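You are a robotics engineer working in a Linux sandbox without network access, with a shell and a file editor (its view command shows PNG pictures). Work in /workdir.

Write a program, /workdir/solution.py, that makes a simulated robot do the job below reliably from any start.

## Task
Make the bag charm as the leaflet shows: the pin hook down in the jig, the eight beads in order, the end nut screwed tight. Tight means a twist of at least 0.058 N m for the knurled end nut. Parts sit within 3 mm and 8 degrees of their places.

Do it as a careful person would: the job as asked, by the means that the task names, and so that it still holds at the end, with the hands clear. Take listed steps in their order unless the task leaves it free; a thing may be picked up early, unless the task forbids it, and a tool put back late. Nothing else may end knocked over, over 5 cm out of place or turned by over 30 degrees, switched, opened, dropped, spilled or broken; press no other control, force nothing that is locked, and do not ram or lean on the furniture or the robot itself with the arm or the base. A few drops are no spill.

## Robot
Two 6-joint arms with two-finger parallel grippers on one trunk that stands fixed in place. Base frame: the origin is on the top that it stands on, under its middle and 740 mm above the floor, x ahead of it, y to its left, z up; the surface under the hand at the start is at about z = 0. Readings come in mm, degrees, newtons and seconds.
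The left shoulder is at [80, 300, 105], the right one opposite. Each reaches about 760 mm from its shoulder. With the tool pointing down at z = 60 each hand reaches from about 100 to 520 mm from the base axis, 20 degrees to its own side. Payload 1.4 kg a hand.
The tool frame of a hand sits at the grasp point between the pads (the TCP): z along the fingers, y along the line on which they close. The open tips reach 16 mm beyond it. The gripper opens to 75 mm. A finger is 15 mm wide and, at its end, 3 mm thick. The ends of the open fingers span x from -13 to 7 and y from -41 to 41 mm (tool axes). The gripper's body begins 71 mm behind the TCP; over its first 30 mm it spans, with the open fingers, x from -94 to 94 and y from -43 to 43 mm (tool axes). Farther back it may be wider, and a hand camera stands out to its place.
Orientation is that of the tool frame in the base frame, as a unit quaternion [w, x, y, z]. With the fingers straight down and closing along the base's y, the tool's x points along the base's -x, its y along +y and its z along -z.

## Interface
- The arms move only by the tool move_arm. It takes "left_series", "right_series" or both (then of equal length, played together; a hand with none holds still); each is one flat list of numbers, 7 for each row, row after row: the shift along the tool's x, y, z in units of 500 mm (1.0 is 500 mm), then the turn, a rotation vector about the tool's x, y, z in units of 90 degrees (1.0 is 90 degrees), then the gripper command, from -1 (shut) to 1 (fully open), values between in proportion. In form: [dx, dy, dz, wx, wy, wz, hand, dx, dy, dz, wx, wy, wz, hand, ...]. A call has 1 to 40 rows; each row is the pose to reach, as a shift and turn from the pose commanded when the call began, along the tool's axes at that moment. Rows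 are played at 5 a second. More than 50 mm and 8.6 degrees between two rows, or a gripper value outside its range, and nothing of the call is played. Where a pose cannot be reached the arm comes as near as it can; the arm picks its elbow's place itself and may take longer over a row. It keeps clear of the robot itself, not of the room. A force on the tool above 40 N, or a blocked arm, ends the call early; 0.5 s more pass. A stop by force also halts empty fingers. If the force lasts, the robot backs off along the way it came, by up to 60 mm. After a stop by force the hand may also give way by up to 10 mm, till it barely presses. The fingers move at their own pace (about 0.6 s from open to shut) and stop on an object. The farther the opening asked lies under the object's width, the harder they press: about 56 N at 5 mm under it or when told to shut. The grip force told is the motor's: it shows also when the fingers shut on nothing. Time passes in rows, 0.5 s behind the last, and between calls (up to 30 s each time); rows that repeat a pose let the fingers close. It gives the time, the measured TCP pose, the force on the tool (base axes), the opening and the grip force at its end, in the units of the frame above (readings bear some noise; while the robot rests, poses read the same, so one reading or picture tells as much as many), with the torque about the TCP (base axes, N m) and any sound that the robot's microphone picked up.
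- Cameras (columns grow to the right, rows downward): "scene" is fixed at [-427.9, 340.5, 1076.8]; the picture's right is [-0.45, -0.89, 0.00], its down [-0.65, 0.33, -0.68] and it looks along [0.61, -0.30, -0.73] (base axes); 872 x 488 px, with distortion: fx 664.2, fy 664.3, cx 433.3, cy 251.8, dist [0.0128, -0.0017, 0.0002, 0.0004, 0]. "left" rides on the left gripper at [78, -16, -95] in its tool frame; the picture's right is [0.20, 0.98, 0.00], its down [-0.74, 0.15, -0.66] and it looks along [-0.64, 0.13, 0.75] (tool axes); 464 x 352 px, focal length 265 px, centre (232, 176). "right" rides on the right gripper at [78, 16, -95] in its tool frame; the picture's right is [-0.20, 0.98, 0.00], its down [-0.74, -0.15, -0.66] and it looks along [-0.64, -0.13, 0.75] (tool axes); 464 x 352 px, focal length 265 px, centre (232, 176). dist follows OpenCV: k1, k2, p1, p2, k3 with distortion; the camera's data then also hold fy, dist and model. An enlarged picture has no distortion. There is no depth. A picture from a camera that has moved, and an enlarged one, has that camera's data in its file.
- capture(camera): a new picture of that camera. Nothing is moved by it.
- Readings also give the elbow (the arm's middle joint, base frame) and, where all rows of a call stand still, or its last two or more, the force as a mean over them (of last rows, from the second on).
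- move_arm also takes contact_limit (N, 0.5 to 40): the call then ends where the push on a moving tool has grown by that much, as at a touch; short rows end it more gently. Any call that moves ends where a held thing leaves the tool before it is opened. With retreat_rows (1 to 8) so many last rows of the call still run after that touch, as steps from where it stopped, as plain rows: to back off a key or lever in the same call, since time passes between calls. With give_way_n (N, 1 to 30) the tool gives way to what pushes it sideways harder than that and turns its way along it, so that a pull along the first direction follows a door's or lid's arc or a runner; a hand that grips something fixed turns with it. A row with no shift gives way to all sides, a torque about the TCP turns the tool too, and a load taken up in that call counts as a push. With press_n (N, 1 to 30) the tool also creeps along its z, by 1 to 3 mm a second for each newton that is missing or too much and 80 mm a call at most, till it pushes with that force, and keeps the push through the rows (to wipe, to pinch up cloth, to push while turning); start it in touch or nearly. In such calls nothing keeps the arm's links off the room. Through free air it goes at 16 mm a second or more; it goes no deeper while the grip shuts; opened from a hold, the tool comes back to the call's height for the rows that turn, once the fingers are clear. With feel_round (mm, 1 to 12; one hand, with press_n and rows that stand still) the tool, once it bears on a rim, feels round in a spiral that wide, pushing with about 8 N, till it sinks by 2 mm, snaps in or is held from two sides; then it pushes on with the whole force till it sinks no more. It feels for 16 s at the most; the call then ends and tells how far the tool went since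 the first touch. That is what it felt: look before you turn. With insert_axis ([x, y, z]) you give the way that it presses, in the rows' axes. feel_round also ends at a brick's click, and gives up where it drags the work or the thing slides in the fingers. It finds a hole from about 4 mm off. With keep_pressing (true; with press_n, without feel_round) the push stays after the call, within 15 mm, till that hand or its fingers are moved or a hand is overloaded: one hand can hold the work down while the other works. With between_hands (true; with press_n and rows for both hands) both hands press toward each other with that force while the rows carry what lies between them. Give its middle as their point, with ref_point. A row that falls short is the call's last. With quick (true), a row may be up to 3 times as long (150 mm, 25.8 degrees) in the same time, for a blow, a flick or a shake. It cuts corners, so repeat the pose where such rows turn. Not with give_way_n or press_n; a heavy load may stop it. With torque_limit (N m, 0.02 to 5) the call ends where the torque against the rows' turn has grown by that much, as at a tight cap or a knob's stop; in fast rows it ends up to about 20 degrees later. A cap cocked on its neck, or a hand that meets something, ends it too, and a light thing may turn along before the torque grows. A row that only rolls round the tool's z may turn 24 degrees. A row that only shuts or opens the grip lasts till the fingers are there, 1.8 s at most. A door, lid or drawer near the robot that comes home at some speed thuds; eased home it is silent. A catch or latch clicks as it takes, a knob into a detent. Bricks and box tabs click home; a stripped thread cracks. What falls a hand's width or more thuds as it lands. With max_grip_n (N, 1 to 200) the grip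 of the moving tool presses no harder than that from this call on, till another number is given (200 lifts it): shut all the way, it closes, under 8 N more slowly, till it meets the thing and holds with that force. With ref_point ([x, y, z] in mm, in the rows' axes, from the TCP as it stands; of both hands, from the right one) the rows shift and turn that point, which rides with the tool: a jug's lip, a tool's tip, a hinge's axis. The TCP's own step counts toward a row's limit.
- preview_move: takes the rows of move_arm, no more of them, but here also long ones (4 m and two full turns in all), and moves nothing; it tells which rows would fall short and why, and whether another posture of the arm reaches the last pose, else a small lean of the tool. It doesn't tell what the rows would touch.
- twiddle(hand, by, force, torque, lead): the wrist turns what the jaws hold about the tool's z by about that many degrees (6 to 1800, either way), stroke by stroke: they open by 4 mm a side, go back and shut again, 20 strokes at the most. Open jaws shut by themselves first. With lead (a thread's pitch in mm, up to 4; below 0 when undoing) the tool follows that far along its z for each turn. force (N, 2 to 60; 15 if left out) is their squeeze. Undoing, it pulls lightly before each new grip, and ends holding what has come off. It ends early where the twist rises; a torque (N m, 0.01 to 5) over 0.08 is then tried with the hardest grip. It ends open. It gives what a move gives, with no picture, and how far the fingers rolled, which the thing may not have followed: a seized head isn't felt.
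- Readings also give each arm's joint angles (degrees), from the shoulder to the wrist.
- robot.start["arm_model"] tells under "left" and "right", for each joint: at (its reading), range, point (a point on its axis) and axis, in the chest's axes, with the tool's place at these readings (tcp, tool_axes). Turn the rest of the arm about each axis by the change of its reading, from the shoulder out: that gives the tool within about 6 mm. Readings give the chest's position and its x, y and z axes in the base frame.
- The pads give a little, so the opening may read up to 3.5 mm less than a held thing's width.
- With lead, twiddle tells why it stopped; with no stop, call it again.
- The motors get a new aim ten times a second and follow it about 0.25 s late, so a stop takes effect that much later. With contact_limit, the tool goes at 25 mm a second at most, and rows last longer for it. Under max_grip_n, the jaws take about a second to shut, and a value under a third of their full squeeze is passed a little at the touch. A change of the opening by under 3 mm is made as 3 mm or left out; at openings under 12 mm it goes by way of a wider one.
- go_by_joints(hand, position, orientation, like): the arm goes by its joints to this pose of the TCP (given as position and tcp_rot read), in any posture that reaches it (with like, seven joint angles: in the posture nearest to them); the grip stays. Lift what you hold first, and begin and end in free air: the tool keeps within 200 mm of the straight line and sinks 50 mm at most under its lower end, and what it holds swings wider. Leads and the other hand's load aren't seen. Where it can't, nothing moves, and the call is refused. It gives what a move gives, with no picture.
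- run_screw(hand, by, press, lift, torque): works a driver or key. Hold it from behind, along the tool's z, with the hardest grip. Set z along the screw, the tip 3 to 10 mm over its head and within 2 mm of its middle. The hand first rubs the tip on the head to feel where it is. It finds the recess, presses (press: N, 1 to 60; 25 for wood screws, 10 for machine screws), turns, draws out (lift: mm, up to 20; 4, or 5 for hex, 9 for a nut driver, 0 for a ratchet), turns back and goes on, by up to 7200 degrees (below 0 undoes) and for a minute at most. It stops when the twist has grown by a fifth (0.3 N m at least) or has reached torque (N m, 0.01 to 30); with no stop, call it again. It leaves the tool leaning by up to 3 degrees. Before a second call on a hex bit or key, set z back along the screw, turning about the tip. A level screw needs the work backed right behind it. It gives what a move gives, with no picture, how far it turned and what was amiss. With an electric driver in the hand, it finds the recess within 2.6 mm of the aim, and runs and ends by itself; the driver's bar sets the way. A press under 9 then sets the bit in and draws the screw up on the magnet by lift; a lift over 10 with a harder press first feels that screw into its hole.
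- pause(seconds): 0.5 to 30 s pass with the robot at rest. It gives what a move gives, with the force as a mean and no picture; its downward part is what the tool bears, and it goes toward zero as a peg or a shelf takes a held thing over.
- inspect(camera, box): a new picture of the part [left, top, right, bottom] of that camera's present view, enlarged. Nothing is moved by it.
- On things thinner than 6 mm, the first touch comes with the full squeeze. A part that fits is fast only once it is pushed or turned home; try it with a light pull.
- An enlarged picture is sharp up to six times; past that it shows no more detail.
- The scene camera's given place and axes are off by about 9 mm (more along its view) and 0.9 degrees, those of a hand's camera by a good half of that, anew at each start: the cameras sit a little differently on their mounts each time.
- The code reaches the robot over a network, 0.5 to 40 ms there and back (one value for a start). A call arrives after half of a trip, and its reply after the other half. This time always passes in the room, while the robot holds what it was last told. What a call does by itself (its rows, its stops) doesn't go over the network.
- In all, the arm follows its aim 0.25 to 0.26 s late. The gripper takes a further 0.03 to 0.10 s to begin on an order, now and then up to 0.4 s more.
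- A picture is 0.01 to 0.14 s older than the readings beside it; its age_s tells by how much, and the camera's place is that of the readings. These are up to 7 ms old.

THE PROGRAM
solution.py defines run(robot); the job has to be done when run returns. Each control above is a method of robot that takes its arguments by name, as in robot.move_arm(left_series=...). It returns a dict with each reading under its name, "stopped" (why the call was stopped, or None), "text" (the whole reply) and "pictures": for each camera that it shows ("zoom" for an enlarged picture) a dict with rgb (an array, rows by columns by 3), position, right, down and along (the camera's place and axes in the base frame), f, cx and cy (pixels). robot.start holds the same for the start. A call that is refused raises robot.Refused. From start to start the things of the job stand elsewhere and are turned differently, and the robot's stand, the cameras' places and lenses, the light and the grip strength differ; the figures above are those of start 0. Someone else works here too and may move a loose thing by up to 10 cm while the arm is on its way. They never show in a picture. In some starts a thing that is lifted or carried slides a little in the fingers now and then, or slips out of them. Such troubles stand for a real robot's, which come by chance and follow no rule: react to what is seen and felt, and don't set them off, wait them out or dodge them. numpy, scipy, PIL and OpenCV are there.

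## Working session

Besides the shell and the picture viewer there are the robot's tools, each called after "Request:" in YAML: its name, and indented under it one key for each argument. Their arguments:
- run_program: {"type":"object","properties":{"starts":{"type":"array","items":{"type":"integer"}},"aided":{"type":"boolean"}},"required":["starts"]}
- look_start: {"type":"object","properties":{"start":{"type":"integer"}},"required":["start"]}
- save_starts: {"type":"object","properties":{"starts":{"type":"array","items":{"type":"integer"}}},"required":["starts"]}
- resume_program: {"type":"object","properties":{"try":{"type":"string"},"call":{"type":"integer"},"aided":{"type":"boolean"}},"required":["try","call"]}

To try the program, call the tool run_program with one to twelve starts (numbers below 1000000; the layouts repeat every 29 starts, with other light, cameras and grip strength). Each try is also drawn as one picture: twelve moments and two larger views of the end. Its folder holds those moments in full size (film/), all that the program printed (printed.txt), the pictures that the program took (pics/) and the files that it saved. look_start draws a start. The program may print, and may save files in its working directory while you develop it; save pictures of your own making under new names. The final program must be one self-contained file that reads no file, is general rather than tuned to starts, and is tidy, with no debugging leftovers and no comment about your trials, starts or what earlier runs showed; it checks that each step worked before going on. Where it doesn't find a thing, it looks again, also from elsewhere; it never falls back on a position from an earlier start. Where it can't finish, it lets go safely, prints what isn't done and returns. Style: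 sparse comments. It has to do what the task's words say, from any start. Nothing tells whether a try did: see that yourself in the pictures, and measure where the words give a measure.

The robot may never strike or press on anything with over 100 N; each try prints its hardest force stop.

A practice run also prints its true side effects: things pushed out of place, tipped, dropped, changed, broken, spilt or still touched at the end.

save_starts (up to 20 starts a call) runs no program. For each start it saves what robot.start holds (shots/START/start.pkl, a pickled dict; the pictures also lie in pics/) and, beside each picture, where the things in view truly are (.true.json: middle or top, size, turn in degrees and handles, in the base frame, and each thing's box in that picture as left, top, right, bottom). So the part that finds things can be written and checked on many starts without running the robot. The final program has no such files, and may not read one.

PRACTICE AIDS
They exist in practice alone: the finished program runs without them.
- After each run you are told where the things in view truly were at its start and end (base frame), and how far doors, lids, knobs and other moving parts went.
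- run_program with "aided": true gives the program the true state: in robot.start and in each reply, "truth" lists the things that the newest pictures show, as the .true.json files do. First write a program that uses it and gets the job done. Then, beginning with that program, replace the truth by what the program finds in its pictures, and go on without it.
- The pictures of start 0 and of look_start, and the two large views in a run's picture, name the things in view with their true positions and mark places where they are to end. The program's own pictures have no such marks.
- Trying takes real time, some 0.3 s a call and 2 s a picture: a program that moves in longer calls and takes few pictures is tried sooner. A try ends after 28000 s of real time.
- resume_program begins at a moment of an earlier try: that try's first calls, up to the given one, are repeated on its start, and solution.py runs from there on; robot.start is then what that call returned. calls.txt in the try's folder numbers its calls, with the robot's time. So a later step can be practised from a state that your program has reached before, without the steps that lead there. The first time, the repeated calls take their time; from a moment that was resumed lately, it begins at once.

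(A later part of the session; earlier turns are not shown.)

```bash
cd /workdir && pkill -f "while true; do date" ; cat src/kin.py src/world.py src/arm.py
```

```text
"""Makes the beaded bag charm: pin into the jig, eight beads in order, end nut tight.

Lengths are in mm and angles in radians, unless a name or a call says degrees.
"""
import itertools

import cv2
import numpy as np
from scipy import ndimage
from scipy.optimize import least_squares
from scipy.spatial.transform import Rotation

SIDE = {"left": 1, "right": -1}
DOWN = np.diag([-1.0, 1.0, -1.0])
X, Y, UP = np.eye(3)
DEG = np.pi / 180


class Trouble(Exception):
    """A step did not work."""


# ---------------------------------------------------------------- geometry

def spin(axis, angle):
    angle = np.asarray(angle, float)
    i, j = (axis + 1) % 3, (axis + 2) % 3
    R = np.zeros(angle.shape + (3, 3))
    R[..., axis, axis] = 1
    R[..., i, i] = R[..., j, j] = np.cos(angle)
    R[..., j, i] = np.sin(angle)
    R[..., i, j] = -np.sin(angle)
    return R


def norm(v):
    return np.linalg.norm(v, axis=-1)


def unit(v):
    v = np.asarray(v, float)
    return v / np.maximum(norm(v), 1e-9)[..., None]


def turn(vector):
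    return Rotation.from_rotvec(vector).as_matrix()


def rotvec(R):
    return Rotation.from_matrix(R).as_rotvec()


def wrap(angle, period=2 * np.pi):
    return (angle + period / 2) % period - period / 2


def bearing(v):
    return np.arctan2(v[..., 1], v[..., 0])


def angle_between(a, b):
    return np.arccos(np.clip(np.sum(unit(a) * unit(b), -1), -1, 1))


def axes_along(z):
    """The least turn that brings the vertical to z."""
    axis = np.cross(UP, z)
    return turn((unit(axis) if norm(axis) > 1e-9 else X) * angle_between(UP, z))


def orient(heading, tilt):
    """Tool axes: the closing line level, the fingers leaning ahead by tilt."""
    return spin(2, heading) @ spin(1, -np.asarray(tilt)) @ DOWN


def grid(*ranges):
    return [g.ravel() for g in np.meshgrid(*ranges, indexing="ij")]


# -------------------------------------------------------------- kinematics

UPPER_ARM = np.array([0, 0, 264.0])
FOREARM = np.array([245.0, 0, 60])
WRIST = np.array([0, 0, -74.0])
HAND = np.array([-44, 0, -166.3])


def shoulder(side):
    return np.array([60.0, 300.0 * SIDE[side], 105.0])


def chain(side, q):
    """Shoulder, elbow, wrist, wrist centre and TCP, and the tool's axes."""
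    q = np.moveaxis(np.asarray(q, float), -1, 0)
    R = spin(2, q[0])
    points = [shoulder(side) + R @ (20 * X)]
    for pitch, link in ((q[1], UPPER_ARM), (q[2] - np.pi / 2, FOREARM), (q[3] - np.pi / 2, WRIST)):
        R = R @ spin(1, pitch)
        points.append(points[-1] + R @ link)
    R = R @ spin(0, -q[4]) @ spin(2, -q[5])
    points.append(points[-1] + R @ HAND)
    return np.stack(points, -2), R @ DOWN


def fk(side, q):
    points, R = chain(side, q)
    return points[..., 4, :], R


def ik(side, p, R):
    """Joint angles for a pose, and their least distance from a limit in degrees."""
    R = R @ DOWN
    c = p - R @ HAND - shoulder(side)
    yaw = bearing(c)
    M = spin(2, -yaw) @ R
    pitch = np.arctan2(M[..., 0, 2], M[..., 2, 2])
    x = norm(c[..., :2]) - 20 - WRIST[2] * np.sin(pitch)
    z = c[..., 2] - WRIST[2] * np.cos(pitch)
    upper, fore = norm(UPPER_ARM), norm(FOREARM)
    stretch = (x * x + z * z - upper ** 2 - fore ** 2) / (2 * upper * fore)
    bend = np.arccos(np.clip(stretch, -1, 1))
    lean = np.arctan2(x, z) - np.arctan2(fore * np.sin(bend), upper + fore * np.cos(bend))
    elbow = bend + np.arctan2(FOREARM[2], FOREARM[0])
    q = np.stack([yaw, lean, elbow, pitch + np.pi - lean - elbow,
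                  np.arcsin(np.clip(M[..., 1, 2], -1, 1)), -np.arctan2(M[..., 1, 0], M[..., 1, 1])], -1)
    return q, joint_room(q)


def joint_room(q):
    low, high = np.array([[-148, -88, 28, -88, -88, -118], [148, 118, 175, 88, 88, 118]])
    return np.minimum(q / DEG - low, high - q / DEG).min(-1)


def gravity_load(side, q):
    """Rough torque of the arm's weight about each joint, in N m."""
    points, R = chain(side, q)
    q = np.asarray(q)
    across = spin(2, q[..., 0]) @ Y
    wrist_axis = -spin(2, q[..., 0]) @ spin(1, q[..., 1:4].sum(-1) - np.pi) @ X
    axes = [across, across, across, wrist_axis, R[..., 2]]
    P = np.moveaxis(points, -2, 0)
    masses = [(1.4, (P[0] + P[1]) / 2), (1.0, (P[1] + P[2]) / 2), (0.45, (P[2] + P[3]) / 2),
              (0.4, P[3] + R @ [0, 0, 20]), (0.6, P[3] + R @ [8, 0, 90])]
    load = [sum(m * np.sum(np.cross(c - P[min(j, 3)], -UP) * axes[j], -1) for m, c in masses[j:])
            for j in range(5)]
    return 9.81e-3 * np.stack([0 * load[0]] + load, -1)


# --------------------------------------------------------------- obstacles

LEAFLET_WIDTH, LEAFLET_LENGTH, LEAFLET_LEAN = 420.0, 297.0, 27 * DEG
# the camera mast and the arms' feet, as rods with a radius
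POSTS = [(0 * UP, 40 * UP, 52), (0 * UP, np.array([-90.0, 0, 700]), 36)]
POSTS += [(shoulder(side) * [1, 1, 0], shoulder(side), 48) for side in SIDE]


def hand_spheres(side, opening):
    """The gripper as rows of x, y, z and radius in the tool's axes."""
    finger = [(14.4, (-3.5, 0.5, 4.4), 1.6), (10, (-7, -1, 4.6), 1.9), (5, (-11.5, -3.5, 4.6), 2.2),
              (-1, (-16, -6, 4.3), 2.6), (-8, (-20, -8, 3.5), 3.5), (-17, (-23, -10, 2), 6),
              (-30, (-30, -15, 0), 9), (-48, (-44, -23, -2), 13)]
    rows = [(x, s * (opening / 2 + r), z, r) for z, xs, r in finger for x in xs for s in (-1, 1)]
    rows += [(x, y, -86, 19) for x in (-77, -55, -33, -11) for y in (-26, 0, 26)]
    rows += [(-44, 0, -120, 34), (-44, 0, -166, 42), (82, -16 * SIDE[side], -100, 21),
             (50, -10 * SIDE[side], -115, 11), (15, -5 * SIDE[side], -128, 11)]
    return np.array(rows, float)


def arm_spheres(points, R, hand):
    """Centres and radii of spheres that cover an arm's links; the hand's come first."""
    centres = [points[..., 4:, :] + hand[:, :3] @ np.swapaxes(R, -1, -2)]
    radii = [hand[:, 3]]
    for link, shares, radius in ((2, (0, 0.5), 44), (1, (0, 0.2, 0.4, 0.6, 0.8), 44), (0, (0.3, 0.55, 0.8), 38)):
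        a, b = points[..., link:link + 1, :], points[..., link + 1:link + 2, :]
        centres.append(a + np.array(shares)[:, None] * (b - a))
        radii.append([radius] * len(shares))
    return np.concatenate(centres, -2), np.concatenate(radii)


def to_box(points, centre, yaw, half):
    d = np.abs((points - centre) @ spin(2, yaw)) - half
    return norm(np.maximum(d, 0)) + np.minimum(d.max(-1), 0)


def to_rod(points, a, b, radius):
    along = np.clip((points - a) @ (b - a) / max((b - a) @ (b - a), 1e-9), 0, 1)
    return norm(points - a - along[..., None] * (b - a)) - radius


def to_feet(points):
    plates = [to_box(points, shoulder(side) * [1, 1, 0], 0.0, np.array([37, 102, 20])) for side in SIDE]
    return np.min(plates + [to_rod(points, *post) for post in POSTS], 0)


def to_leaflet(points, foot, yaw):
    """The leaflet's lower edge runs along its x through foot; it leans back toward its y."""
    x, y, z = np.moveaxis((points - foot) @ spin(2, yaw), -1, 0)
    d = np.stack([z * np.sin(LEAFLET_LEAN) - y * np.cos(LEAFLET_LEAN), np.abs(x) - LEAFLET_WIDTH / 2,
                  z - LEAFLET_LENGTH * np.cos(LEAFLET_LEAN)], -1)
    return norm(np.maximum(d, 0)) + np.minimum(d.max(-1), 0)


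def find_path(start, goal, clearance, margin):
    """Joint-space corners of a short way that keeps the margin, except near its ends."""
    ends = clearance(np.array([start, goal])) - 1.0

    def clear(a, b):
        q = np.linspace(a, b, int(np.abs(b - a).sum() / (3 * DEG)) + 2)
        allowed = np.minimum(ends[0] + 150 * np.abs(q - start).max(1), ends[1] + 150 * np.abs(q - goal).max(1))
        return np.all(clearance(q) >= np.minimum(margin, allowed))

    def raised(q, by):
        return np.clip(q + by * np.array([0, -1.0, 0.2, 0.3, 0, 0]), [-9, -1.2, 0.6, -1.4, -9, -9], [9, 9, 2.9, 1.4, 9, 9])

    ways = [[]]
    for by in np.array([6, 12, 20, 30, 45]) * DEG:
        ways += [[raised((start + goal) / 2, by)], [raised(start, by), raised(goal, by)]]
    rng = np.random.default_rng(0)
    for spread in np.linspace(10, 45, 300) * DEG:
        vias = np.array([start, goal]) + rng.normal(0, spread, (2, 6)) * [0.6, 1, 1, 1, 0.6, 0.6]
        vias = raised(vias, spread)
        if joint_room(vias).min() > 5:
            ways += [list(vias[:1]), list(vias[1:]), list(vias)]
    for vias in ways:
        path = [start] + vias + [goal]
        if all(clear(a, b) for a, b in zip(path, path[1:])):
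            return path
    raise Trouble("no clear way for the arm")


# -------------------------------------------------------------------- arms

def picture_axes(picture):
    axes = np.array([picture["right"], picture["down"], picture["along"]], float).T
    return Rotation.from_matrix(axes).as_matrix()


class Arm:
    """One arm with its camera. Joint angles are the motors'; poses are true ones, by the calibration."""

    # joint offsets, sag per N m, camera shift and turn, shift and tilt of the arm's foot, wrist play
    USUAL = np.r_[np.array([0, 0.4, 0, 0, 0, 0, 0, 0.03, 0.08, 0.2, 0.6, 0]) * DEG, np.zeros(6), 2.7, 0, 0,
                  np.array([0, -0.9, 0.3]) * DEG]
    SPREAD = np.r_[np.array([1, 0.7, 0.7, 2.8, 1.8, 3, 0.001, 0.06, 0.1, 0.4, 0.6, 0.3]) * DEG, 3.5, 3.5, 9.0,
                   [0.5 * DEG] * 3, 3.5, 3.0, 3.0, np.array([0.35, 0.4, 0.2]) * DEG]

    def __init__(self, robot, side):
        self.robot, self.side = robot, side
        self.errors = self.USUAL.copy()
        self.reading = robot.start
        self.aim = self.read_pose()
        self.grip, self.load = self.opening, np.zeros((0, 4))
        picture = robot.start["pictures"][side]
        p, R = self.aim
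        self.mount = R.T @ (picture["position"] - p), R.T @ picture_axes(picture)

    @property
    def opening(self):
        return self.reading[self.side + "_opening"]

    def read_pose(self):
        w, *xyz = self.reading[self.side + "_tcp_rot"]
        return np.array(self.reading[self.side + "_position"]), Rotation.from_quat(xyz + [w]).as_matrix()

    @property
    def joints(self):
        return ik(self.side, *self.read_pose())[0]

    @property
    def aimed_joints(self):
        return ik(self.side, *self.aim)[0]

    @property
    def pose(self):
        return self.pose_at(self.joints)

    @property
    def aimed_pose(self):
        return self.pose_at(self.aimed_joints)

    def joint_error(self, q, errors):
        load = gravity_load(self.side, q)
        return errors[:6] + errors[6:12] * load + np.eye(6)[4] * errors[23] * np.tanh(load / 0.1)

    def foot(self, errors):
        place, tilt = shoulder(self.side) * [1, 1, 0], turn([*errors[21:23], 0])
        return place + errors[18:21] + 235 * errors[3] * X - tilt @ place, tilt

    def links(self, q, errors=None):
        errors = self.errors if errors is None else errors
        points, R = chain(self.side, q + self.joint_error(q, errors))
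        shift, tilt = self.foot(errors)
        return shift + points @ tilt.T, tilt @ R

    def pose_at(self, q, errors=None):
        points, R = self.links(q, errors)
        return points[..., 4, :], R

    def reach(self, p, R):
        """Joint angles for a pose, and the room that the motors have left there in degrees."""
        shift, tilt = self.foot(self.errors)
        bent, room = ik(self.side, (p - shift) @ tilt, tilt.T @ R)
        q = bent - self.joint_error(bent - self.joint_error(bent - self.errors[:6], self.errors), self.errors)
        return q, np.minimum(joint_room(q), room + 3)

    def spheres(self, q, opening):
        return arm_spheres(*self.links(q), np.r_[hand_spheres(self.side, opening), self.load])

    def camera_in_tool(self, errors=None):
        errors = self.errors if errors is None else errors
        return self.mount[0] + self.mount[1] @ errors[12:15], self.mount[1] @ turn(errors[15:18])

    def camera_pose(self, q, errors=None):
        p, R = self.pose_at(q, errors)
        shift, axes = self.camera_in_tool(errors)
        return p + R @ shift, R @ axes

    def picture_joints(self, picture):
        R = picture_axes(picture) @ self.mount[1].T
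        return ik(self.side, picture["position"] - R @ self.mount[0], R)[0]

    def play(self, joints, grips=None, **options):
        """Plays joint angles as rows; gives why a limit among the options stopped them, or None."""
        points, axes = fk(self.side, joints)
        grips = np.broadcast_to(self.grip if grips is None else grips, len(joints))
        for first in range(0, len(joints), 40):
            part = slice(first, first + 40)
            p, R = self.aim
            rows = np.c_[(points[part] - p) @ R / 500, rotvec(R.T @ axes[part]) / (np.pi / 2),
                         np.clip(grips[part] / 37.5 - 1, -1, 1)]
            self.reading = self.robot.move_arm(**{self.side + "_series": rows.ravel().tolist()}, **options)
            self.aim, self.grip = (points[part][-1], axes[part][-1]), grips[part][-1]
            why = self.reading["stopped"]
            if why:
                self.aim = self.read_pose()
                if not {"contact_limit", "torque_limit"} & set(options):
                    raise Trouble(why)
                return why
        return None

    def pace(self, joints, step):
        """Rows along a finely sampled way: even steps, eased at both ends."""
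        points, axes = fk(self.side, joints)
        turns = norm(rotvec(np.swapaxes(axes[:-1], 1, 2) @ axes[1:]))
        cost = np.maximum(norm(np.diff(points, axis=0)) / step, turns / min(7.5 * DEG, step * 0.5 * DEG))
        cost = np.r_[0, np.cumsum(cost + 1e-9)]
        count = int(np.ceil(cost[-1])) + 1
        speed = np.ones(count)
        speed[[0, -1]] = 0.5
        at = np.cumsum(speed) / speed.sum() * cost[-1]
        return np.stack([np.interp(at, cost, j) for j in joints.T], 1)

    def follow(self, corners, step=36.0, grip=None):
        corners = [self.aimed_joints] + list(corners)
        fine = np.concatenate([np.linspace(a, b, 40) for a, b in zip(corners, corners[1:])])
        return self.play(self.pace(fine, step), grip)

    def line(self, p, R=None, step=12.0, grip=None, **options):
        """Moves the aim straight to a pose."""
        p0, R0 = self.aimed_pose
        share = np.linspace(0, 1, 30)[:, None]
        swing = np.zeros(3) if R is None else rotvec(R0.T @ R)
        joints, room = self.reach(p0 + share * (p - p0), R0 @ turn(share * swing))
        if room.min() < min(0, room[0] - 0.5):
            raise Trouble("a pose is out of reach")
        return self.play(self.pace(joints, step), grip, **options)

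    def shift(self, by, swing=(0, 0, 0), **options):
        p, R = self.aimed_pose
        return self.line(p + by, turn(swing) @ R, **options)

    def go(self, p, R=None, tolerance=0.7, tries=3, **options):
        """Moves straight until the pose that is read is the given one."""
        R = self.pose[1] if R is None else R
        for _ in range(tries):
            why = self.shift(p - self.pose[0], rotvec(R @ self.pose[1].T), **options)
            if why or norm(p - self.pose[0]) < tolerance:
                return why

    def set_grip(self, opening, **options):
        return self.play(np.array([self.aimed_joints] * 2), opening, **options)
```

```bash
cd /workdir && cat src/vision.py src/shapes.py
```

```text
# ---------------------------------------------------------------- pictures

# log(red / green) and log(blue / green), less those of the table top
TINTS = {"table": (0, 0), "grey": (-0.29, 0.26), "wood": (-0.12, -0.17), "gold": (-0.05, -0.5),
         "orange": (0.41, -0.33), "teal": (-1.1, 0.31), "purple": (0.14, 0.97), "pink": (0.1, 0.41),
         "green": (-0.79, -0.2)}


def log_colours(rgb):
    """Brightness and two colour ratios, as logarithms."""
    r, g, b = np.moveaxis(np.log(np.asarray(rgb, np.float32) + 4), -1, 0)
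    return np.stack([(r + g + b) / 3, r - g, b - g], -1)


def table_colour(rgb):
    colours = log_colours(cv2.blur(rgb, (3, 3))[::2, ::2]).reshape(-1, 3)
    middle = np.array([4.55, 0.37, -0.35])
    for spread in (0.2, 0.12, 0.08):
        near = (norm(colours[:, 1:] - middle[1:]) < spread) & (colours[:, 0] > 3.8)
        if near.mean() < 0.04:
            return None
        middle = np.median(colours[near], 0)
    return middle


def sample(image, uv):
    """Values at picture positions, where pixel centres lie at halves."""
    at = (np.reshape(uv, (-1, 2)) - 0.5).astype(np.float32)
    rows = -(-len(at) // 1000)
    padded = np.resize(at, (rows, 1000, 2))
    values = cv2.remap(image, padded, None, cv2.INTER_LINEAR, borderMode=cv2.BORDER_REPLICATE)
    return values.reshape(rows * 1000, -1)[:len(at)].reshape(np.shape(uv)[:-1] + image.shape[2:])


class FixedCamera:
    USUAL, SPREAD = np.zeros(6), np.r_[7.0, 7.0, 16.0, [0.8 * DEG] * 3]
    side, joints = "scene", np.zeros(6)

    def __init__(self, picture):
        self.errors = np.zeros(6)
        self.given = np.array(picture["position"]), picture_axes(picture)

    def picture_joints(self, picture):
        return self.joints

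    def camera_pose(self, joints, errors=None):
        errors = self.errors if errors is None else errors
        batch = np.shape(joints)[:-1]
        return (np.broadcast_to(self.given[0] + self.given[1] @ errors[:3], batch + (3,)),
                np.broadcast_to(self.given[1] @ turn(errors[3:]), batch + (3, 3)))


class View:
    """A picture, with the pose of its camera by the present calibration."""

    def __init__(self, camera, picture, table):
        self.camera, self.table = camera, table
        self.rgb = np.ascontiguousarray(picture["rgb"])
        self.f, self.centre = picture["f"], np.array([picture["cx"], picture["cy"]])
        self.size = np.array(self.rgb.shape[1::-1])
        self.joints = camera.picture_joints(picture)
        self.hands, self.fields = [], {}
        self.update()

    def update(self):
        self.eye, self.axes = self.camera.camera_pose(self.joints)
        self.tools = [(arm.pose_at(q), opening) for arm, q, opening in self.hands]

    def slide(self, by):
        self.eye = self.eye + by
        self.tools = [((p + by * (hand[0] is self.camera), R), opening)
                      for hand, ((p, R), opening) in zip(self.hands, self.tools)]

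    def covered(self, points):
        hidden = np.zeros(len(points), bool)
        for pose, opening in self.tools:
            if norm(pose[0] - points[0]) < norm(self.eye - points[0]) + 50:
                hidden |= behind_fingers(self.eye, points, pose, opening)
        return hidden

    def colours(self, blur=0.7):
        return log_colours(cv2.GaussianBlur(self.rgb.astype(np.float32), (0, 0), blur)) - self.table.astype(np.float32)

    def depth(self, points):
        return (points - self.eye) @ self.axes[:, 2]

    def project(self, points):
        v = (points - self.eye) @ self.axes
        return v[..., :2] / np.maximum(v[..., 2:], 1.0) * self.f + self.centre

    def inside(self, uv, border=0):
        return np.all((uv > border) & (uv < self.size - border), -1)

    def ray(self, uv):
        v = (np.asarray(uv) - self.centre) / self.f
        return unit(v @ self.axes[:, :2].T + self.axes[:, 2])

    def on_level(self, uv, z):
        ray = self.ray(uv)
        return self.eye + ray * ((z - self.eye[2]) / np.minimum(ray[..., 2], -1e-3))[..., None]


def is_tint(colours, name, within):
    return norm(colours[..., 1:] - np.array(TINTS[name], np.float32)) < within


def find_leaflet(views, around=None):
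    """Place and yaw of the leaflet's lower edge: printed paper with table before and beside it."""
    slope = np.array([0, np.sin(LEAFLET_LEAN), np.cos(LEAFLET_LEAN)])
    half = LEAFLET_WIDTH / 2
    x, up = grid(np.linspace(8 - half, half - 8, 11), [6, 40, 90, 150, 210, 260, 290])
    sheet = x[:, None] * X + up[:, None] * slope
    edge = np.array([x * X - 9 * Y for x in np.linspace(5 - half, half - 5, 24)])
    sides = np.array([s * (half + 9) * X + up * slope for s in (-1, 1) for up in np.linspace(0, 150, 10)])
    maps = []
    for view in views:
        colours = view.colours()
        table = is_tint(colours, "table", 0.15) & (colours[..., 0] > -0.7)
        paper = is_tint(colours, "grey", 0.16) & (colours[..., 0] > 0.35)
        ink = cv2.morphologyEx(colours[..., 0], cv2.MORPH_BLACKHAT, np.ones((9, 9))) > 0.25
        printed = np.minimum(cv2.blur((ink * cv2.blur(paper * 1.0, (9, 9))).astype(np.float32), (31, 31)) * 40, 1)
        maps.append(((paper * (0.3 + printed) - 1.5 * table).astype(np.float32),
                     (table - 0.7 * paper).astype(np.float32)))

    def scores(x, y, yaw):
        feet, axes = np.stack([x, y, 0 * x], -1)[:, None], np.swapaxes(spin(2, yaw), 1, 2)
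        total = 0
        for view, (inner, outer) in zip(views, maps):
            for points, image, weight in ((sheet, inner, 2.0), (edge, outer, 1.0), (sides, outer, 0.7)):
                uv = view.project(feet + points @ axes)
                total = total + weight * (sample(image, uv) * view.inside(uv)).mean(1)
        return total

    def best(x, y, yaw, count):
        found = np.concatenate([scores(x[i:i + 4000], y[i:i + 4000], yaw[i:i + 4000]) for i in range(0, len(x), 4000)])
        return [(found[i], x[i], y[i], yaw[i]) for i in np.argsort(-found)[:count]]

    def polish(guess):
        for step in (8, 4, 2):
            dx, dy, dyaw = grid(*[np.arange(-2, 3) * step] * 3)
            guess = best(guess[1] + dx, guess[2] + dy, guess[3] + dyaw / half, 1)[0]
        return guess

    if around is None:
        x, y, yaw = grid(np.arange(100, 750, 20.0), np.arange(-500, 520, 20.0), np.arange(-200, 25, 7.5) * DEG)
        facing = np.abs(wrap(np.arctan2(y, x - 200) - yaw - np.pi / 2)) < 70 * DEG
        guesses = best(x[facing], y[facing], yaw[facing], 12)
    else:
        dx, dy, dyaw = grid(*[np.arange(-3, 4) * 10.0] * 3)
        guesses = best(around[0][0] + dx, around[0][1] + dy, around[1] + dyaw / half, 3)
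    score, x, y, yaw = max(map(polish, guesses))
    return (np.array([x, y, 0.0]), yaw), score


def paint_spheres(view, centres, radii):
    """Marks the pixels that these spheres cover."""
    mask = np.zeros(view.rgb.shape[:2], np.uint8)
    for centre, radius, depth in zip(centres, radii, view.depth(centres)):
        if depth > radius + 25:
            ball = centre + radius * unit(np.array(list(itertools.product((-1, 0, 1), repeat=3))))
            cv2.fillConvexPoly(mask, cv2.convexHull(view.project(ball).astype(np.int32)), 1)
    return mask > 0


def paint_hull(view, points):
    mask = np.zeros(view.rgb.shape[:2], np.uint8)
    points = points[view.depth(points) > 20]
    if len(points) > 2:
        cv2.fillConvexPoly(mask, cv2.convexHull(view.project(points).astype(np.int32)), 1)
    return mask > 0


def leaflet_points(foot, yaw, border=0.0):
    x, up = grid(np.linspace(-1, 1, 9) * (LEAFLET_WIDTH / 2 + border), np.linspace(0, LEAFLET_LENGTH + border, 7))
    return foot + np.c_[x, up * np.sin(LEAFLET_LEAN), up * np.cos(LEAFLET_LEAN)] @ spin(2, yaw).T


# tint, tolerance, range of brightness and radius of the beads that stand out by colour
BLOBS = {"teal": ("teal", 0.55, -1.3, 2, 9.5), "purple": ("purple", 0.42, -1.3, 2, 11.0),
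         "orange": ("orange", 0.24, -0.7, 2, 12.8), "pink": ("pink", 0.19, -0.2, 2, 10.3),
         "green": ("green", 0.38, -1.0, 2, 11.0), "white": ("grey", 0.17, 0.25, 2, 10.3),
         "gold": ("gold", 0.23, -0.2, 2, 8.5), "black": ("grey", 0.25, -3, -0.4, 10.0)}


def bead_coloured(colours, name):
    tint, within, dimmest, brightest, _ = BLOBS[name]
    return is_tint(colours, tint, within) & (colours[..., 0] > dimmest) & (colours[..., 0] < brightest)


def colour_blobs(view, hidden):
    """Bead-sized round patches of each bead colour: kind and picture position."""
    colours = view.colours()
    found = []
    for kind, (*_, radius) in BLOBS.items():
        mask = bead_coloured(colours, kind)
        for outline in cv2.findContours(mask.astype(np.uint8), cv2.RETR_EXTERNAL, cv2.CHAIN_APPROX_NONE)[0]:
            moments = cv2.moments(cv2.convexHull(outline))
            if moments["m00"] < 12 or cv2.contourArea(outline) < 0.6 * moments["m00"]:
                continue
            uv = np.array([moments["m10"], moments["m01"]]) / moments["m00"] + 0.5
            place, ray = view.on_level(uv, 10), view.ray(uv)
            expected = radius * view.f / view.depth(place) / np.sqrt(ray @ view.axes[:, 2])
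            size = (np.sqrt(moments["m00"] / np.pi) + 0.5) / expected
            spread = np.linalg.eigvalsh([[moments["mu20"], moments["mu11"]], [moments["mu11"], moments["mu02"]]])
            if (ray[2] < -0.3 and 0.62 < size < 1.35 and spread[1] < 3.5 * spread[0]
                    and view.inside(uv, expected) and not hidden[int(uv[1]), int(uv[0])]):
                found.append((kind, uv, size))
    return found


class Mosaic:
    """The table from above at one level: the median of what the views show there."""

    CELL, CORNER, SHAPE = 2.5, np.array([-250, -700]), (420, 560)

    @classmethod
    def at(cls, image, points):
        cell = np.clip(np.rint((points[..., :2] - cls.CORNER) / cls.CELL).astype(int), 0, np.array(cls.SHAPE) - 1)
        return image[cell[..., 0], cell[..., 1]]

    def __init__(self, views, masks, level):
        flat = np.dstack(np.indices(self.SHAPE)) * self.CELL + self.CORNER
        self.places = np.dstack([flat, np.full(self.SHAPE, level)]).astype(np.float32)
        layers = np.full(self.places.shape + (len(views),), 9999, np.int16)
        count, self.bare = np.zeros(self.SHAPE, int), np.zeros(self.SHAPE, bool)
        for number, (view, mask) in enumerate(zip(views, masks)):
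            local = (self.places - view.eye.astype(np.float32)) @ view.axes.astype(np.float32)
            uv = local[..., :2] / np.maximum(local[..., 2:], 1) * np.float32(view.f) + view.centre.astype(np.float32)
            seen = view.inside(uv, 2) & (local[..., 2] > 50) & (view.eye[2] - level > 0.45 * norm(local))
            seen[seen] = ~mask[tuple(uv[seen].astype(int).T[::-1])]
            if seen.any():
                colours = sample(view.colours(), uv[seen])
                layers[seen, :, number] = 1000 * colours
                self.bare[seen] |= is_tint(colours, "table", 0.14) & (colours[:, 0] > -0.9)
                count += seen
        layers.sort()
        middle = sum(np.take_along_axis(layers, np.maximum(count - k, 0)[..., None, None] // 2, -1)[..., 0] for k in (0, 1))
        self.seen = count > 0
        self.colours = np.where(self.seen[..., None], middle / 2000, 0).astype(np.float32)

    def rectangles(self, likeness, half, count):
        """The best places and yaws of rectangles filled with likeness and bare around, with scores."""
        span = int((norm(half) + 14) / self.CELL)
        offsets = np.stack(np.meshgrid(*[np.arange(-span, span + 1) * self.CELL] * 2, [0], indexing="ij"), -1)[:, :, 0]
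        best, yaws = np.zeros((2,) + self.SHAPE)
        for yaw in np.arange(0, 180, 4) * DEG:
            beyond = (np.abs(offsets @ spin(2, yaw))[..., :2] - half).max(-1)
            inner, outer = beyond < 0, (beyond > 2) & (beyond < 14)
            score = cv2.filter2D(likeness.astype(np.float32), -1, inner / inner.sum() - outer / outer.sum())
            yaws[score > best] = yaw
            best = np.maximum(best, score)
        found = []
        for _ in range(count):
            at = np.unravel_index(best.argmax(), best.shape)
            yaw = yaws[at]
            found.append((best[at], (self.places[at] * [1.0, 1, 0], spin(2, yaw))))
            best[to_box(self.places, self.places[at], yaw, np.r_[half, 1]) < half[1]] = -1
        return found

    def spots(self, count):
        """Places of bead-sized spots that differ from what lies around them, the plainest first."""
        around = cv2.medianBlur(np.clip(self.colours * 60 + 128, 0, 255).astype(np.uint8), 13) / 60 - 128 / 60
        odd = cv2.GaussianBlur(np.minimum(norm((self.colours - around) * [0.6, 1, 1]), 0.4), (0, 0), 1.3)
        odd = (odd - 0.8 * cv2.blur(odd, (13, 13))) * cv2.erode(self.seen.astype(np.uint8), np.ones((7, 7)))
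        peaks = np.argwhere((odd == cv2.dilate(odd, np.ones((7, 7)))) & (odd > 0.03))
        peaks = peaks[np.argsort(-odd[tuple(peaks.T)])[:count]]
        return self.places[tuple(peaks.T)].astype(float)


# ------------------------------------------------- shapes and their fitting

HOLE = 3.1


def ring(radius, z, count=72):
    a = np.arange(count) * 2 * np.pi / count
    return np.c_[radius * np.cos(a), radius * np.sin(a), np.full(count, z)]


def rectangle(half_x, half_y, z, x=0.0):
    return np.array([(x + s * half_x, t * half_y, z) for s, t in ((-1, -1), (1, -1), (1, 1), (-1, 1))], float)


def trace(corners, gap, closed=True):
    """Evenly spaced points and directions along a line through corners."""
    corners = np.r_[corners, corners[:1]] if closed else np.asarray(corners, float)
    steps = np.diff(corners, axis=0)
    length = np.r_[0, np.cumsum(norm(steps))]
    count = max(2, int(length[-1] / gap))
    at = (np.arange(count) + 0.5) / count * length[-1]
    i = np.searchsorted(length, at) - 1
    return corners[i] + unit(steps[i]) * (at - length[i])[:, None], unit(steps[i])


def outline(points, eye):
    """The corners of a convex body's outline as seen from the eye."""
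    v = (points - eye) @ axes_along(unit(points.mean(0) - eye))
    hull = cv2.convexHull((1e3 * v[:, :2] / v[:, 2:]).astype(np.float32), returnPoints=False)
    return points[hull.ravel()]


class Solid:
    """A convex body with lines on its faces, given as (corners, normal of the face)."""

    def __init__(self, points, lines, gap):
        self.points, self.gap = points, gap
        self.lines = [(*trace(corners, gap), np.asarray(normal, float)) for corners, normal in lines]

    def edges(self, eye):
        parts = [trace(outline(self.points, eye), self.gap)]
        for points, directions, normal in self.lines:
            facing = np.sum(unit(eye - points) * normal, -1) > 0.15
            parts.append((points[facing], directions[facing]))
        return [np.concatenate(part) for part in zip(*parts)]


class Wire:
    """A round wire along corners, with a radius at each."""

    def __init__(self, corners, radii, gap):
        self.points, self.directions = trace(corners, gap, closed=False)
        length = np.r_[0, np.cumsum(norm(np.diff(corners, axis=0)))]
        at = (np.arange(len(self.points)) + 0.5) / len(self.points) * length[-1]
        self.radii = np.interp(at, length, np.broadcast_to(radii, len(length)))[:, None]

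    def edges(self, eye):
        aside = unit(np.cross(self.directions, eye - self.points)) * self.radii
        return np.r_[self.points + aside, self.points - aside], np.r_[self.directions, self.directions]


class Group:
    def __init__(self, *shapes):
        self.shapes = shapes

    def edges(self, eye):
        return [np.concatenate(part) for part in zip(*(shape.edges(eye) for shape in self.shapes))]


class Raised:
    def __init__(self, shape, by):
        self.shape, self.by = shape, by * UP

    def edges(self, eye):
        points, directions = self.shape.edges(eye - self.by)
        return points + self.by, directions


def turned_part(profile, holes=(-1, 1)):
    """A body of revolution from its upper half's (radius, height) pairs, ending at the flat's rim."""
    flat, top = profile[-1]
    points = np.concatenate([ring(r, s * z) for r, z in profile for s in (-1, 1)])
    lines = [(ring(flat, s * top), s * UP) for s in (-1, 1)] + [(ring(HOLE, s * top), s * UP) for s in holes]
    return Solid(points, lines, 0.9)


def ball(radius, flat, half_height):
    angles = np.linspace(0, np.arccos(flat / radius), 12)
    return turned_part([(radius * np.cos(a), half_height * np.sin(a) / np.sin(angles[-1])) for a in angles])


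def barrel(radius, flat, half_height):
    return turned_part([(radius - (radius - flat) * s * s, s * half_height) for s in np.linspace(0, 1, 8)])


def cube(half, chamfer):
    faces = [spin(0, k * np.pi / 2) for k in range(4)] + [spin(1, s * np.pi / 2) for s in (-1, 1)]
    lines = [(rectangle(half - chamfer, half - chamfer, half) @ R.T, R @ UP) for R in faces]
    return Solid(np.concatenate([corners for corners, _ in lines]), lines, 0.9)


def block(half_x, half_y, height, gap, marks=()):
    top = rectangle(half_x, half_y, height)
    return Solid(np.r_[top, top * [1, 1, 0]], [(corners, UP) for corners in (top, *marks)], gap)


class Kind:
    def __init__(self, name, shape, width, height, count):
        self.name, self.shape, self.count = name, shape, count
        self.width, self.height = width, height
        self.square = name in ("purple", "green")


KINDS = {kind.name: kind for kind in (
    Kind("gold", turned_part([(9, 3.3), (7.85, 4.5)]), 18, 9, 2),
    Kind("teal", barrel(8.45, 6.5, 10), 17, 20, 2),
    Kind("white", ball(10, 5.5, 9), 20, 18, 2),
    Kind("orange", ball(12.4, 6.25, 11.55), 25, 23, 1),
    Kind("purple", cube(8.5, 1.0), 17, 17, 1),
    Kind("nut", turned_part([(7.55, 6.35), (6.35, 7.6)], holes=()), 15, 15, 1),
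    Kind("pink", ball(10, 5.5, 9), 20, 18, 1),
    Kind("green", cube(8.5, 1.0), 17, 17, 1),
    Kind("black", barrel(8.45, 6.5, 10), 17, 20, 1))}
ORDER = ["gold", "teal", "white", "orange", "white", "purple", "teal", "gold"]

BOARD_TOP, JIG_TOP, REST_TOP = 10.0, 33.5, 6.0
BOARD_HALF, JIG_HALF, REST_HALF = np.array([[85.0, 60.0], [39.9, 24.9], [65.0, 20.0]])
BOARD = block(*BOARD_HALF, BOARD_TOP, 5.0)
JIG = block(*JIG_HALF, JIG_TOP, 1.5, [rectangle(9.35, 3.0, JIG_TOP)])
REST = block(*REST_HALF, REST_TOP, 2.5)
LYING_FLAT = [8, 8, 0.01, 1e-4, 1e-4, 0.15]

# the pin's origin lies under its collar, its z runs to the tip and its x across the hook
COLLAR, PIN_TIP, HOOK_END, PIN_RESTING = 3.0, 146.5, -27.8, 21.5
LOOP = np.array([(1, 0, -1.5), (3.2, 0, -6), (5.6, 0, -13.5), (5.6, 0, -20.5), (3.3, 0, -24.8), (0, 0, -26)])
HOOK = Group(Wire(np.r_[LOOP, LOOP[-2::-1] * [-1, 1, 1]], 1.8, 0.6),
             Solid(np.r_[ring(6, 0), ring(6, COLLAR)], [(ring(6, 0), -UP), (ring(6, COLLAR), UP)], 0.6))
POINT = Solid(np.r_[ring(1.5, -10), ring(1.5, -2.5), ring(0.45, 0)], [], 0.25)


def rod(low, high, gap=1.2):
    return Wire(np.array([low, high])[:, None] * UP, 1.5, gap)


PIN = Kind("pin", Group(HOOK, rod(COLLAR + 2, PIN_TIP - 10), Raised(POINT, PIN_TIP)), 3, PIN_TIP, 1)
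FINGER = np.array([(-0.2, -2, -0.9), (-11, -2, -0.9), (0.5, -2, -14), (-22.5, -2, -14), (0, -0.1, 0), (0, 1, 0),
                   (-0.1, 1.2, -0.9), (1, 2.8, -14), (-21, 2.8, -14), (-11, 1.2, -0.9)])


def behind_fingers(eye, points, pose, opening):
    """Which points the fingers or body of a hand at this pose hide from the eye."""
    p, R = pose
    eye, points = (eye - p) @ R, (points - p) @ R
    hidden = np.zeros(len(points), bool)
    for sign, out in itertools.product((-1, 1), (0.4, 2, 5, 9, 14, 20)):
        share = (sign * (opening / 2 + out) - eye[1]) / (points[:, 1] - eye[1] + 1e-9)
        x, _, z = (eye + share[:, None] * (points - eye)).T
        thick = np.interp(z, [-60, -8, 16], [30, 6, 3])
        hidden |= ((share > 0) & (share < 1) & (z < 17) & (z > -70) & (out < thick)
                   & (x < 7.5 - 0.06 * z) & (x > np.interp(z, [-60, -30, 17], [-70, -41, -5])))
    share = (-62 - eye[2]) / (points[:, 2] - eye[2] + 1e-9)
    x, y, _ = (eye + share[:, None] * (points - eye)).T
    return hidden | ((share > 0) & (share < 1) & (x < 14) & (x > -95) & (np.abs(y) < 50))


def seen_edges(view, shape, pose):
    """World points of a shape's visible edges, their picture positions and normals there."""
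    p, R = pose
    points, directions = shape.edges((view.eye - p) @ R)
    points, directions = p + points @ R.T, directions @ R.T
    uv = view.project(points)
    along = unit(view.project(points + 0.1 * directions) - uv)
    keep = view.inside(uv, 3) & ~view.covered(points)
    return points[keep], uv[keep], along[keep] @ [[0, 1], [-1, 0]], keep.mean()


def edge_field(view, shrink):
    """Edge direction as a doubled-angle vector of up to unit length, at a lower resolution."""
    if shrink not in view.fields:
        image = view.rgb.astype(np.float32)
        if shrink > 1:
            image = cv2.resize(image, None, fx=1 / shrink, fy=1 / shrink, interpolation=cv2.INTER_AREA)
        image = cv2.GaussianBlur(image, (0, 0), 0.8 if shrink > 1 else 1.1)
        light = image.mean(2, keepdims=True) + 30
        dx, dy = (cv2.Sobel(image, -1, *order) / (8 * light) for order in ((1, 0), (0, 1)))
        xx, yy, xy = (dx * dx).sum(2), (dy * dy).sum(2), (dx * dy).sum(2)
        view.fields[shrink] = np.stack([xx - yy, 2 * xy], -1) / (xx + yy + 0.035 ** 2)[..., None]
    return view.fields[shrink]


def doubled(normals):
    return np.c_[normals[:, 0] ** 2 - normals[:, 1] ** 2, 2 * normals[:, 0] * normals[:, 1]]


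def match(view, shape, poses, reach, grain=0.5, count=3):
    """The best of these poses, each slid across the view by up to reach; grain is mm a cell."""
    scale = view.f / view.depth(poses[0][0])
    shrink = max(1, int(round(grain * scale)))
    r = int(np.ceil(reach * scale / shrink))
    field = np.pad(edge_field(view, shrink), ((r, r + 1), (r, r + 1), (0, 0)))
    windows = np.lib.stride_tricks.sliding_window_view(field, (2 * r + 1, 2 * r + 1), (0, 1))
    found = []
    for p, R in poses:
        _, uv, normals, _ = seen_edges(view, shape, (p, R))
        if len(uv) < 12:
            continue
        column, row = (uv / shrink).astype(int).T
        scores = np.einsum("nc,ncij->ij", doubled(normals).astype(np.float32), windows[row, column]) / (len(uv) + 25)
        i, j = np.unravel_index(scores.argmax(), scores.shape)
        ray = view.ray(view.project(p) + shrink * np.array([j - r, i - r]))
        found.append((float(scores[i, j]), (view.eye + ray * norm(p - view.eye), R)))
    return sorted(found, key=lambda f: -f[0])[:count]


def edge_offsets(view, uv, normals, reach):
    """How far along each normal the likeliest edge lies, and how clear it is (0 to 1)."""
    if "smooth" not in view.fields:
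        view.fields["smooth"] = cv2.GaussianBlur(view.rgb.astype(np.float32), (0, 0), 0.7)
    step = max(0.5, reach / 12)
    steps = np.arange(-int(reach / step) - 2, int(reach / step) + 3) * step
    across = normals @ [[0, 1], [-1, 0]]
    at = uv[:, None, None] + steps[:, None, None] * normals[:, None, None] + np.array([[-1.5], [0], [1.5]]) * across[:, None, None]
    profile = sample(view.fields["smooth"], at).mean(2)
    slope = norm(profile[:, 2:] - profile[:, :-2]) / (2 * step) / (profile.mean((1, 2))[:, None] + 30)
    before, middle, after = slope[:, :-2], slope[:, 1:-1], slope[:, 2:]
    clear = middle ** 2 / (middle ** 2 + 0.03 ** 2) * ((middle >= before) & (middle > after))
    pick = (clear * middle ** 0.3 * np.exp(-(steps[2:-2] / reach) ** 2)).argmax(1)
    a, b, c = (v[np.arange(len(uv)), pick] for v in (before, middle, after))
    return steps[2:-2][pick] + step * np.clip(0.5 * (a - c) / (a - 2 * b + c - 1e-9), -0.5, 0.5), clear[np.arange(len(uv)), pick]


class Fit:
    """A shape's pose, fitted to the edges in some views.

    It is held to the prior pose by spread: shifts and turns along and about the given axes.
    """

    def __init__(self, views, shape, pose, spread, axes=np.eye(3), prior=None, reach=1.2):
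        self.p, self.R = pose
        prior = pose if prior is None else prior
        hold = np.kron(np.eye(2), axes.T) / np.asarray(spread, float)[:, None]
        for share in (1, 1, 0.6, 0.4, 0.25, 0.2, 0.2):
            rows, wants = [hold], [-hold @ np.r_[self.p - prior[0], rotvec(self.R @ prior[1].T)]]
            support, self.shown = [], 0.0
            for view in views:
                points, uv, normals, shown = seen_edges(view, shape, self.pose)
                if len(points) < 8:
                    continue
                scale = view.f / view.depth(points)
                span = max(2.0, reach * share * scale.mean())
                offset, clear = edge_offsets(view, uv, normals, span)
                push = normals @ view.axes[:, :2].T - np.sum(normals * (uv - view.centre), 1)[:, None] / view.f * view.axes[:, 2]
                weight = np.sqrt(clear / (1 + (offset / (0.35 * span)) ** 2)) / max(1.0, 0.12 * scale.mean())
                rows.append(np.c_[push, np.cross(points - self.p, push)] * (scale * weight)[:, None])
                wants.append(offset * weight)
                facing = np.sum(sample(edge_field(view, 1), uv + offset[:, None] * normals) * doubled(normals), 1)
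                support.append(np.maximum(facing, 0) * np.exp(-(offset / max(1.0, 0.2 * scale.mean())) ** 2))
                self.shown = max(self.shown, shown)
            rows = np.concatenate(rows)
            self.doubt = np.linalg.inv(rows.T @ rows)
            change = self.doubt @ (rows.T @ np.concatenate(wants))
            self.p, self.R = self.p + change[:3], turn(change[3:]) @ self.R
        support = np.concatenate(support + [np.zeros(10)])
        self.score, self.evidence = support.mean(), (support - 0.3).sum()

    @property
    def pose(self):
        return self.p, self.R


def search(view, shape, poses, reach, spread, axes=np.eye(3), grain=0.5, count=3, others=()):
    """The best fit that grows from the best matches; None if the shape is out of view."""
    fits = [Fit([view, *others], shape, pose, spread, axes, reach=2.4 * grain)
            for _, pose in match(view, shape, poses, reach, grain, count)]
    return max(fits, key=lambda fit: fit.evidence, default=None)
```

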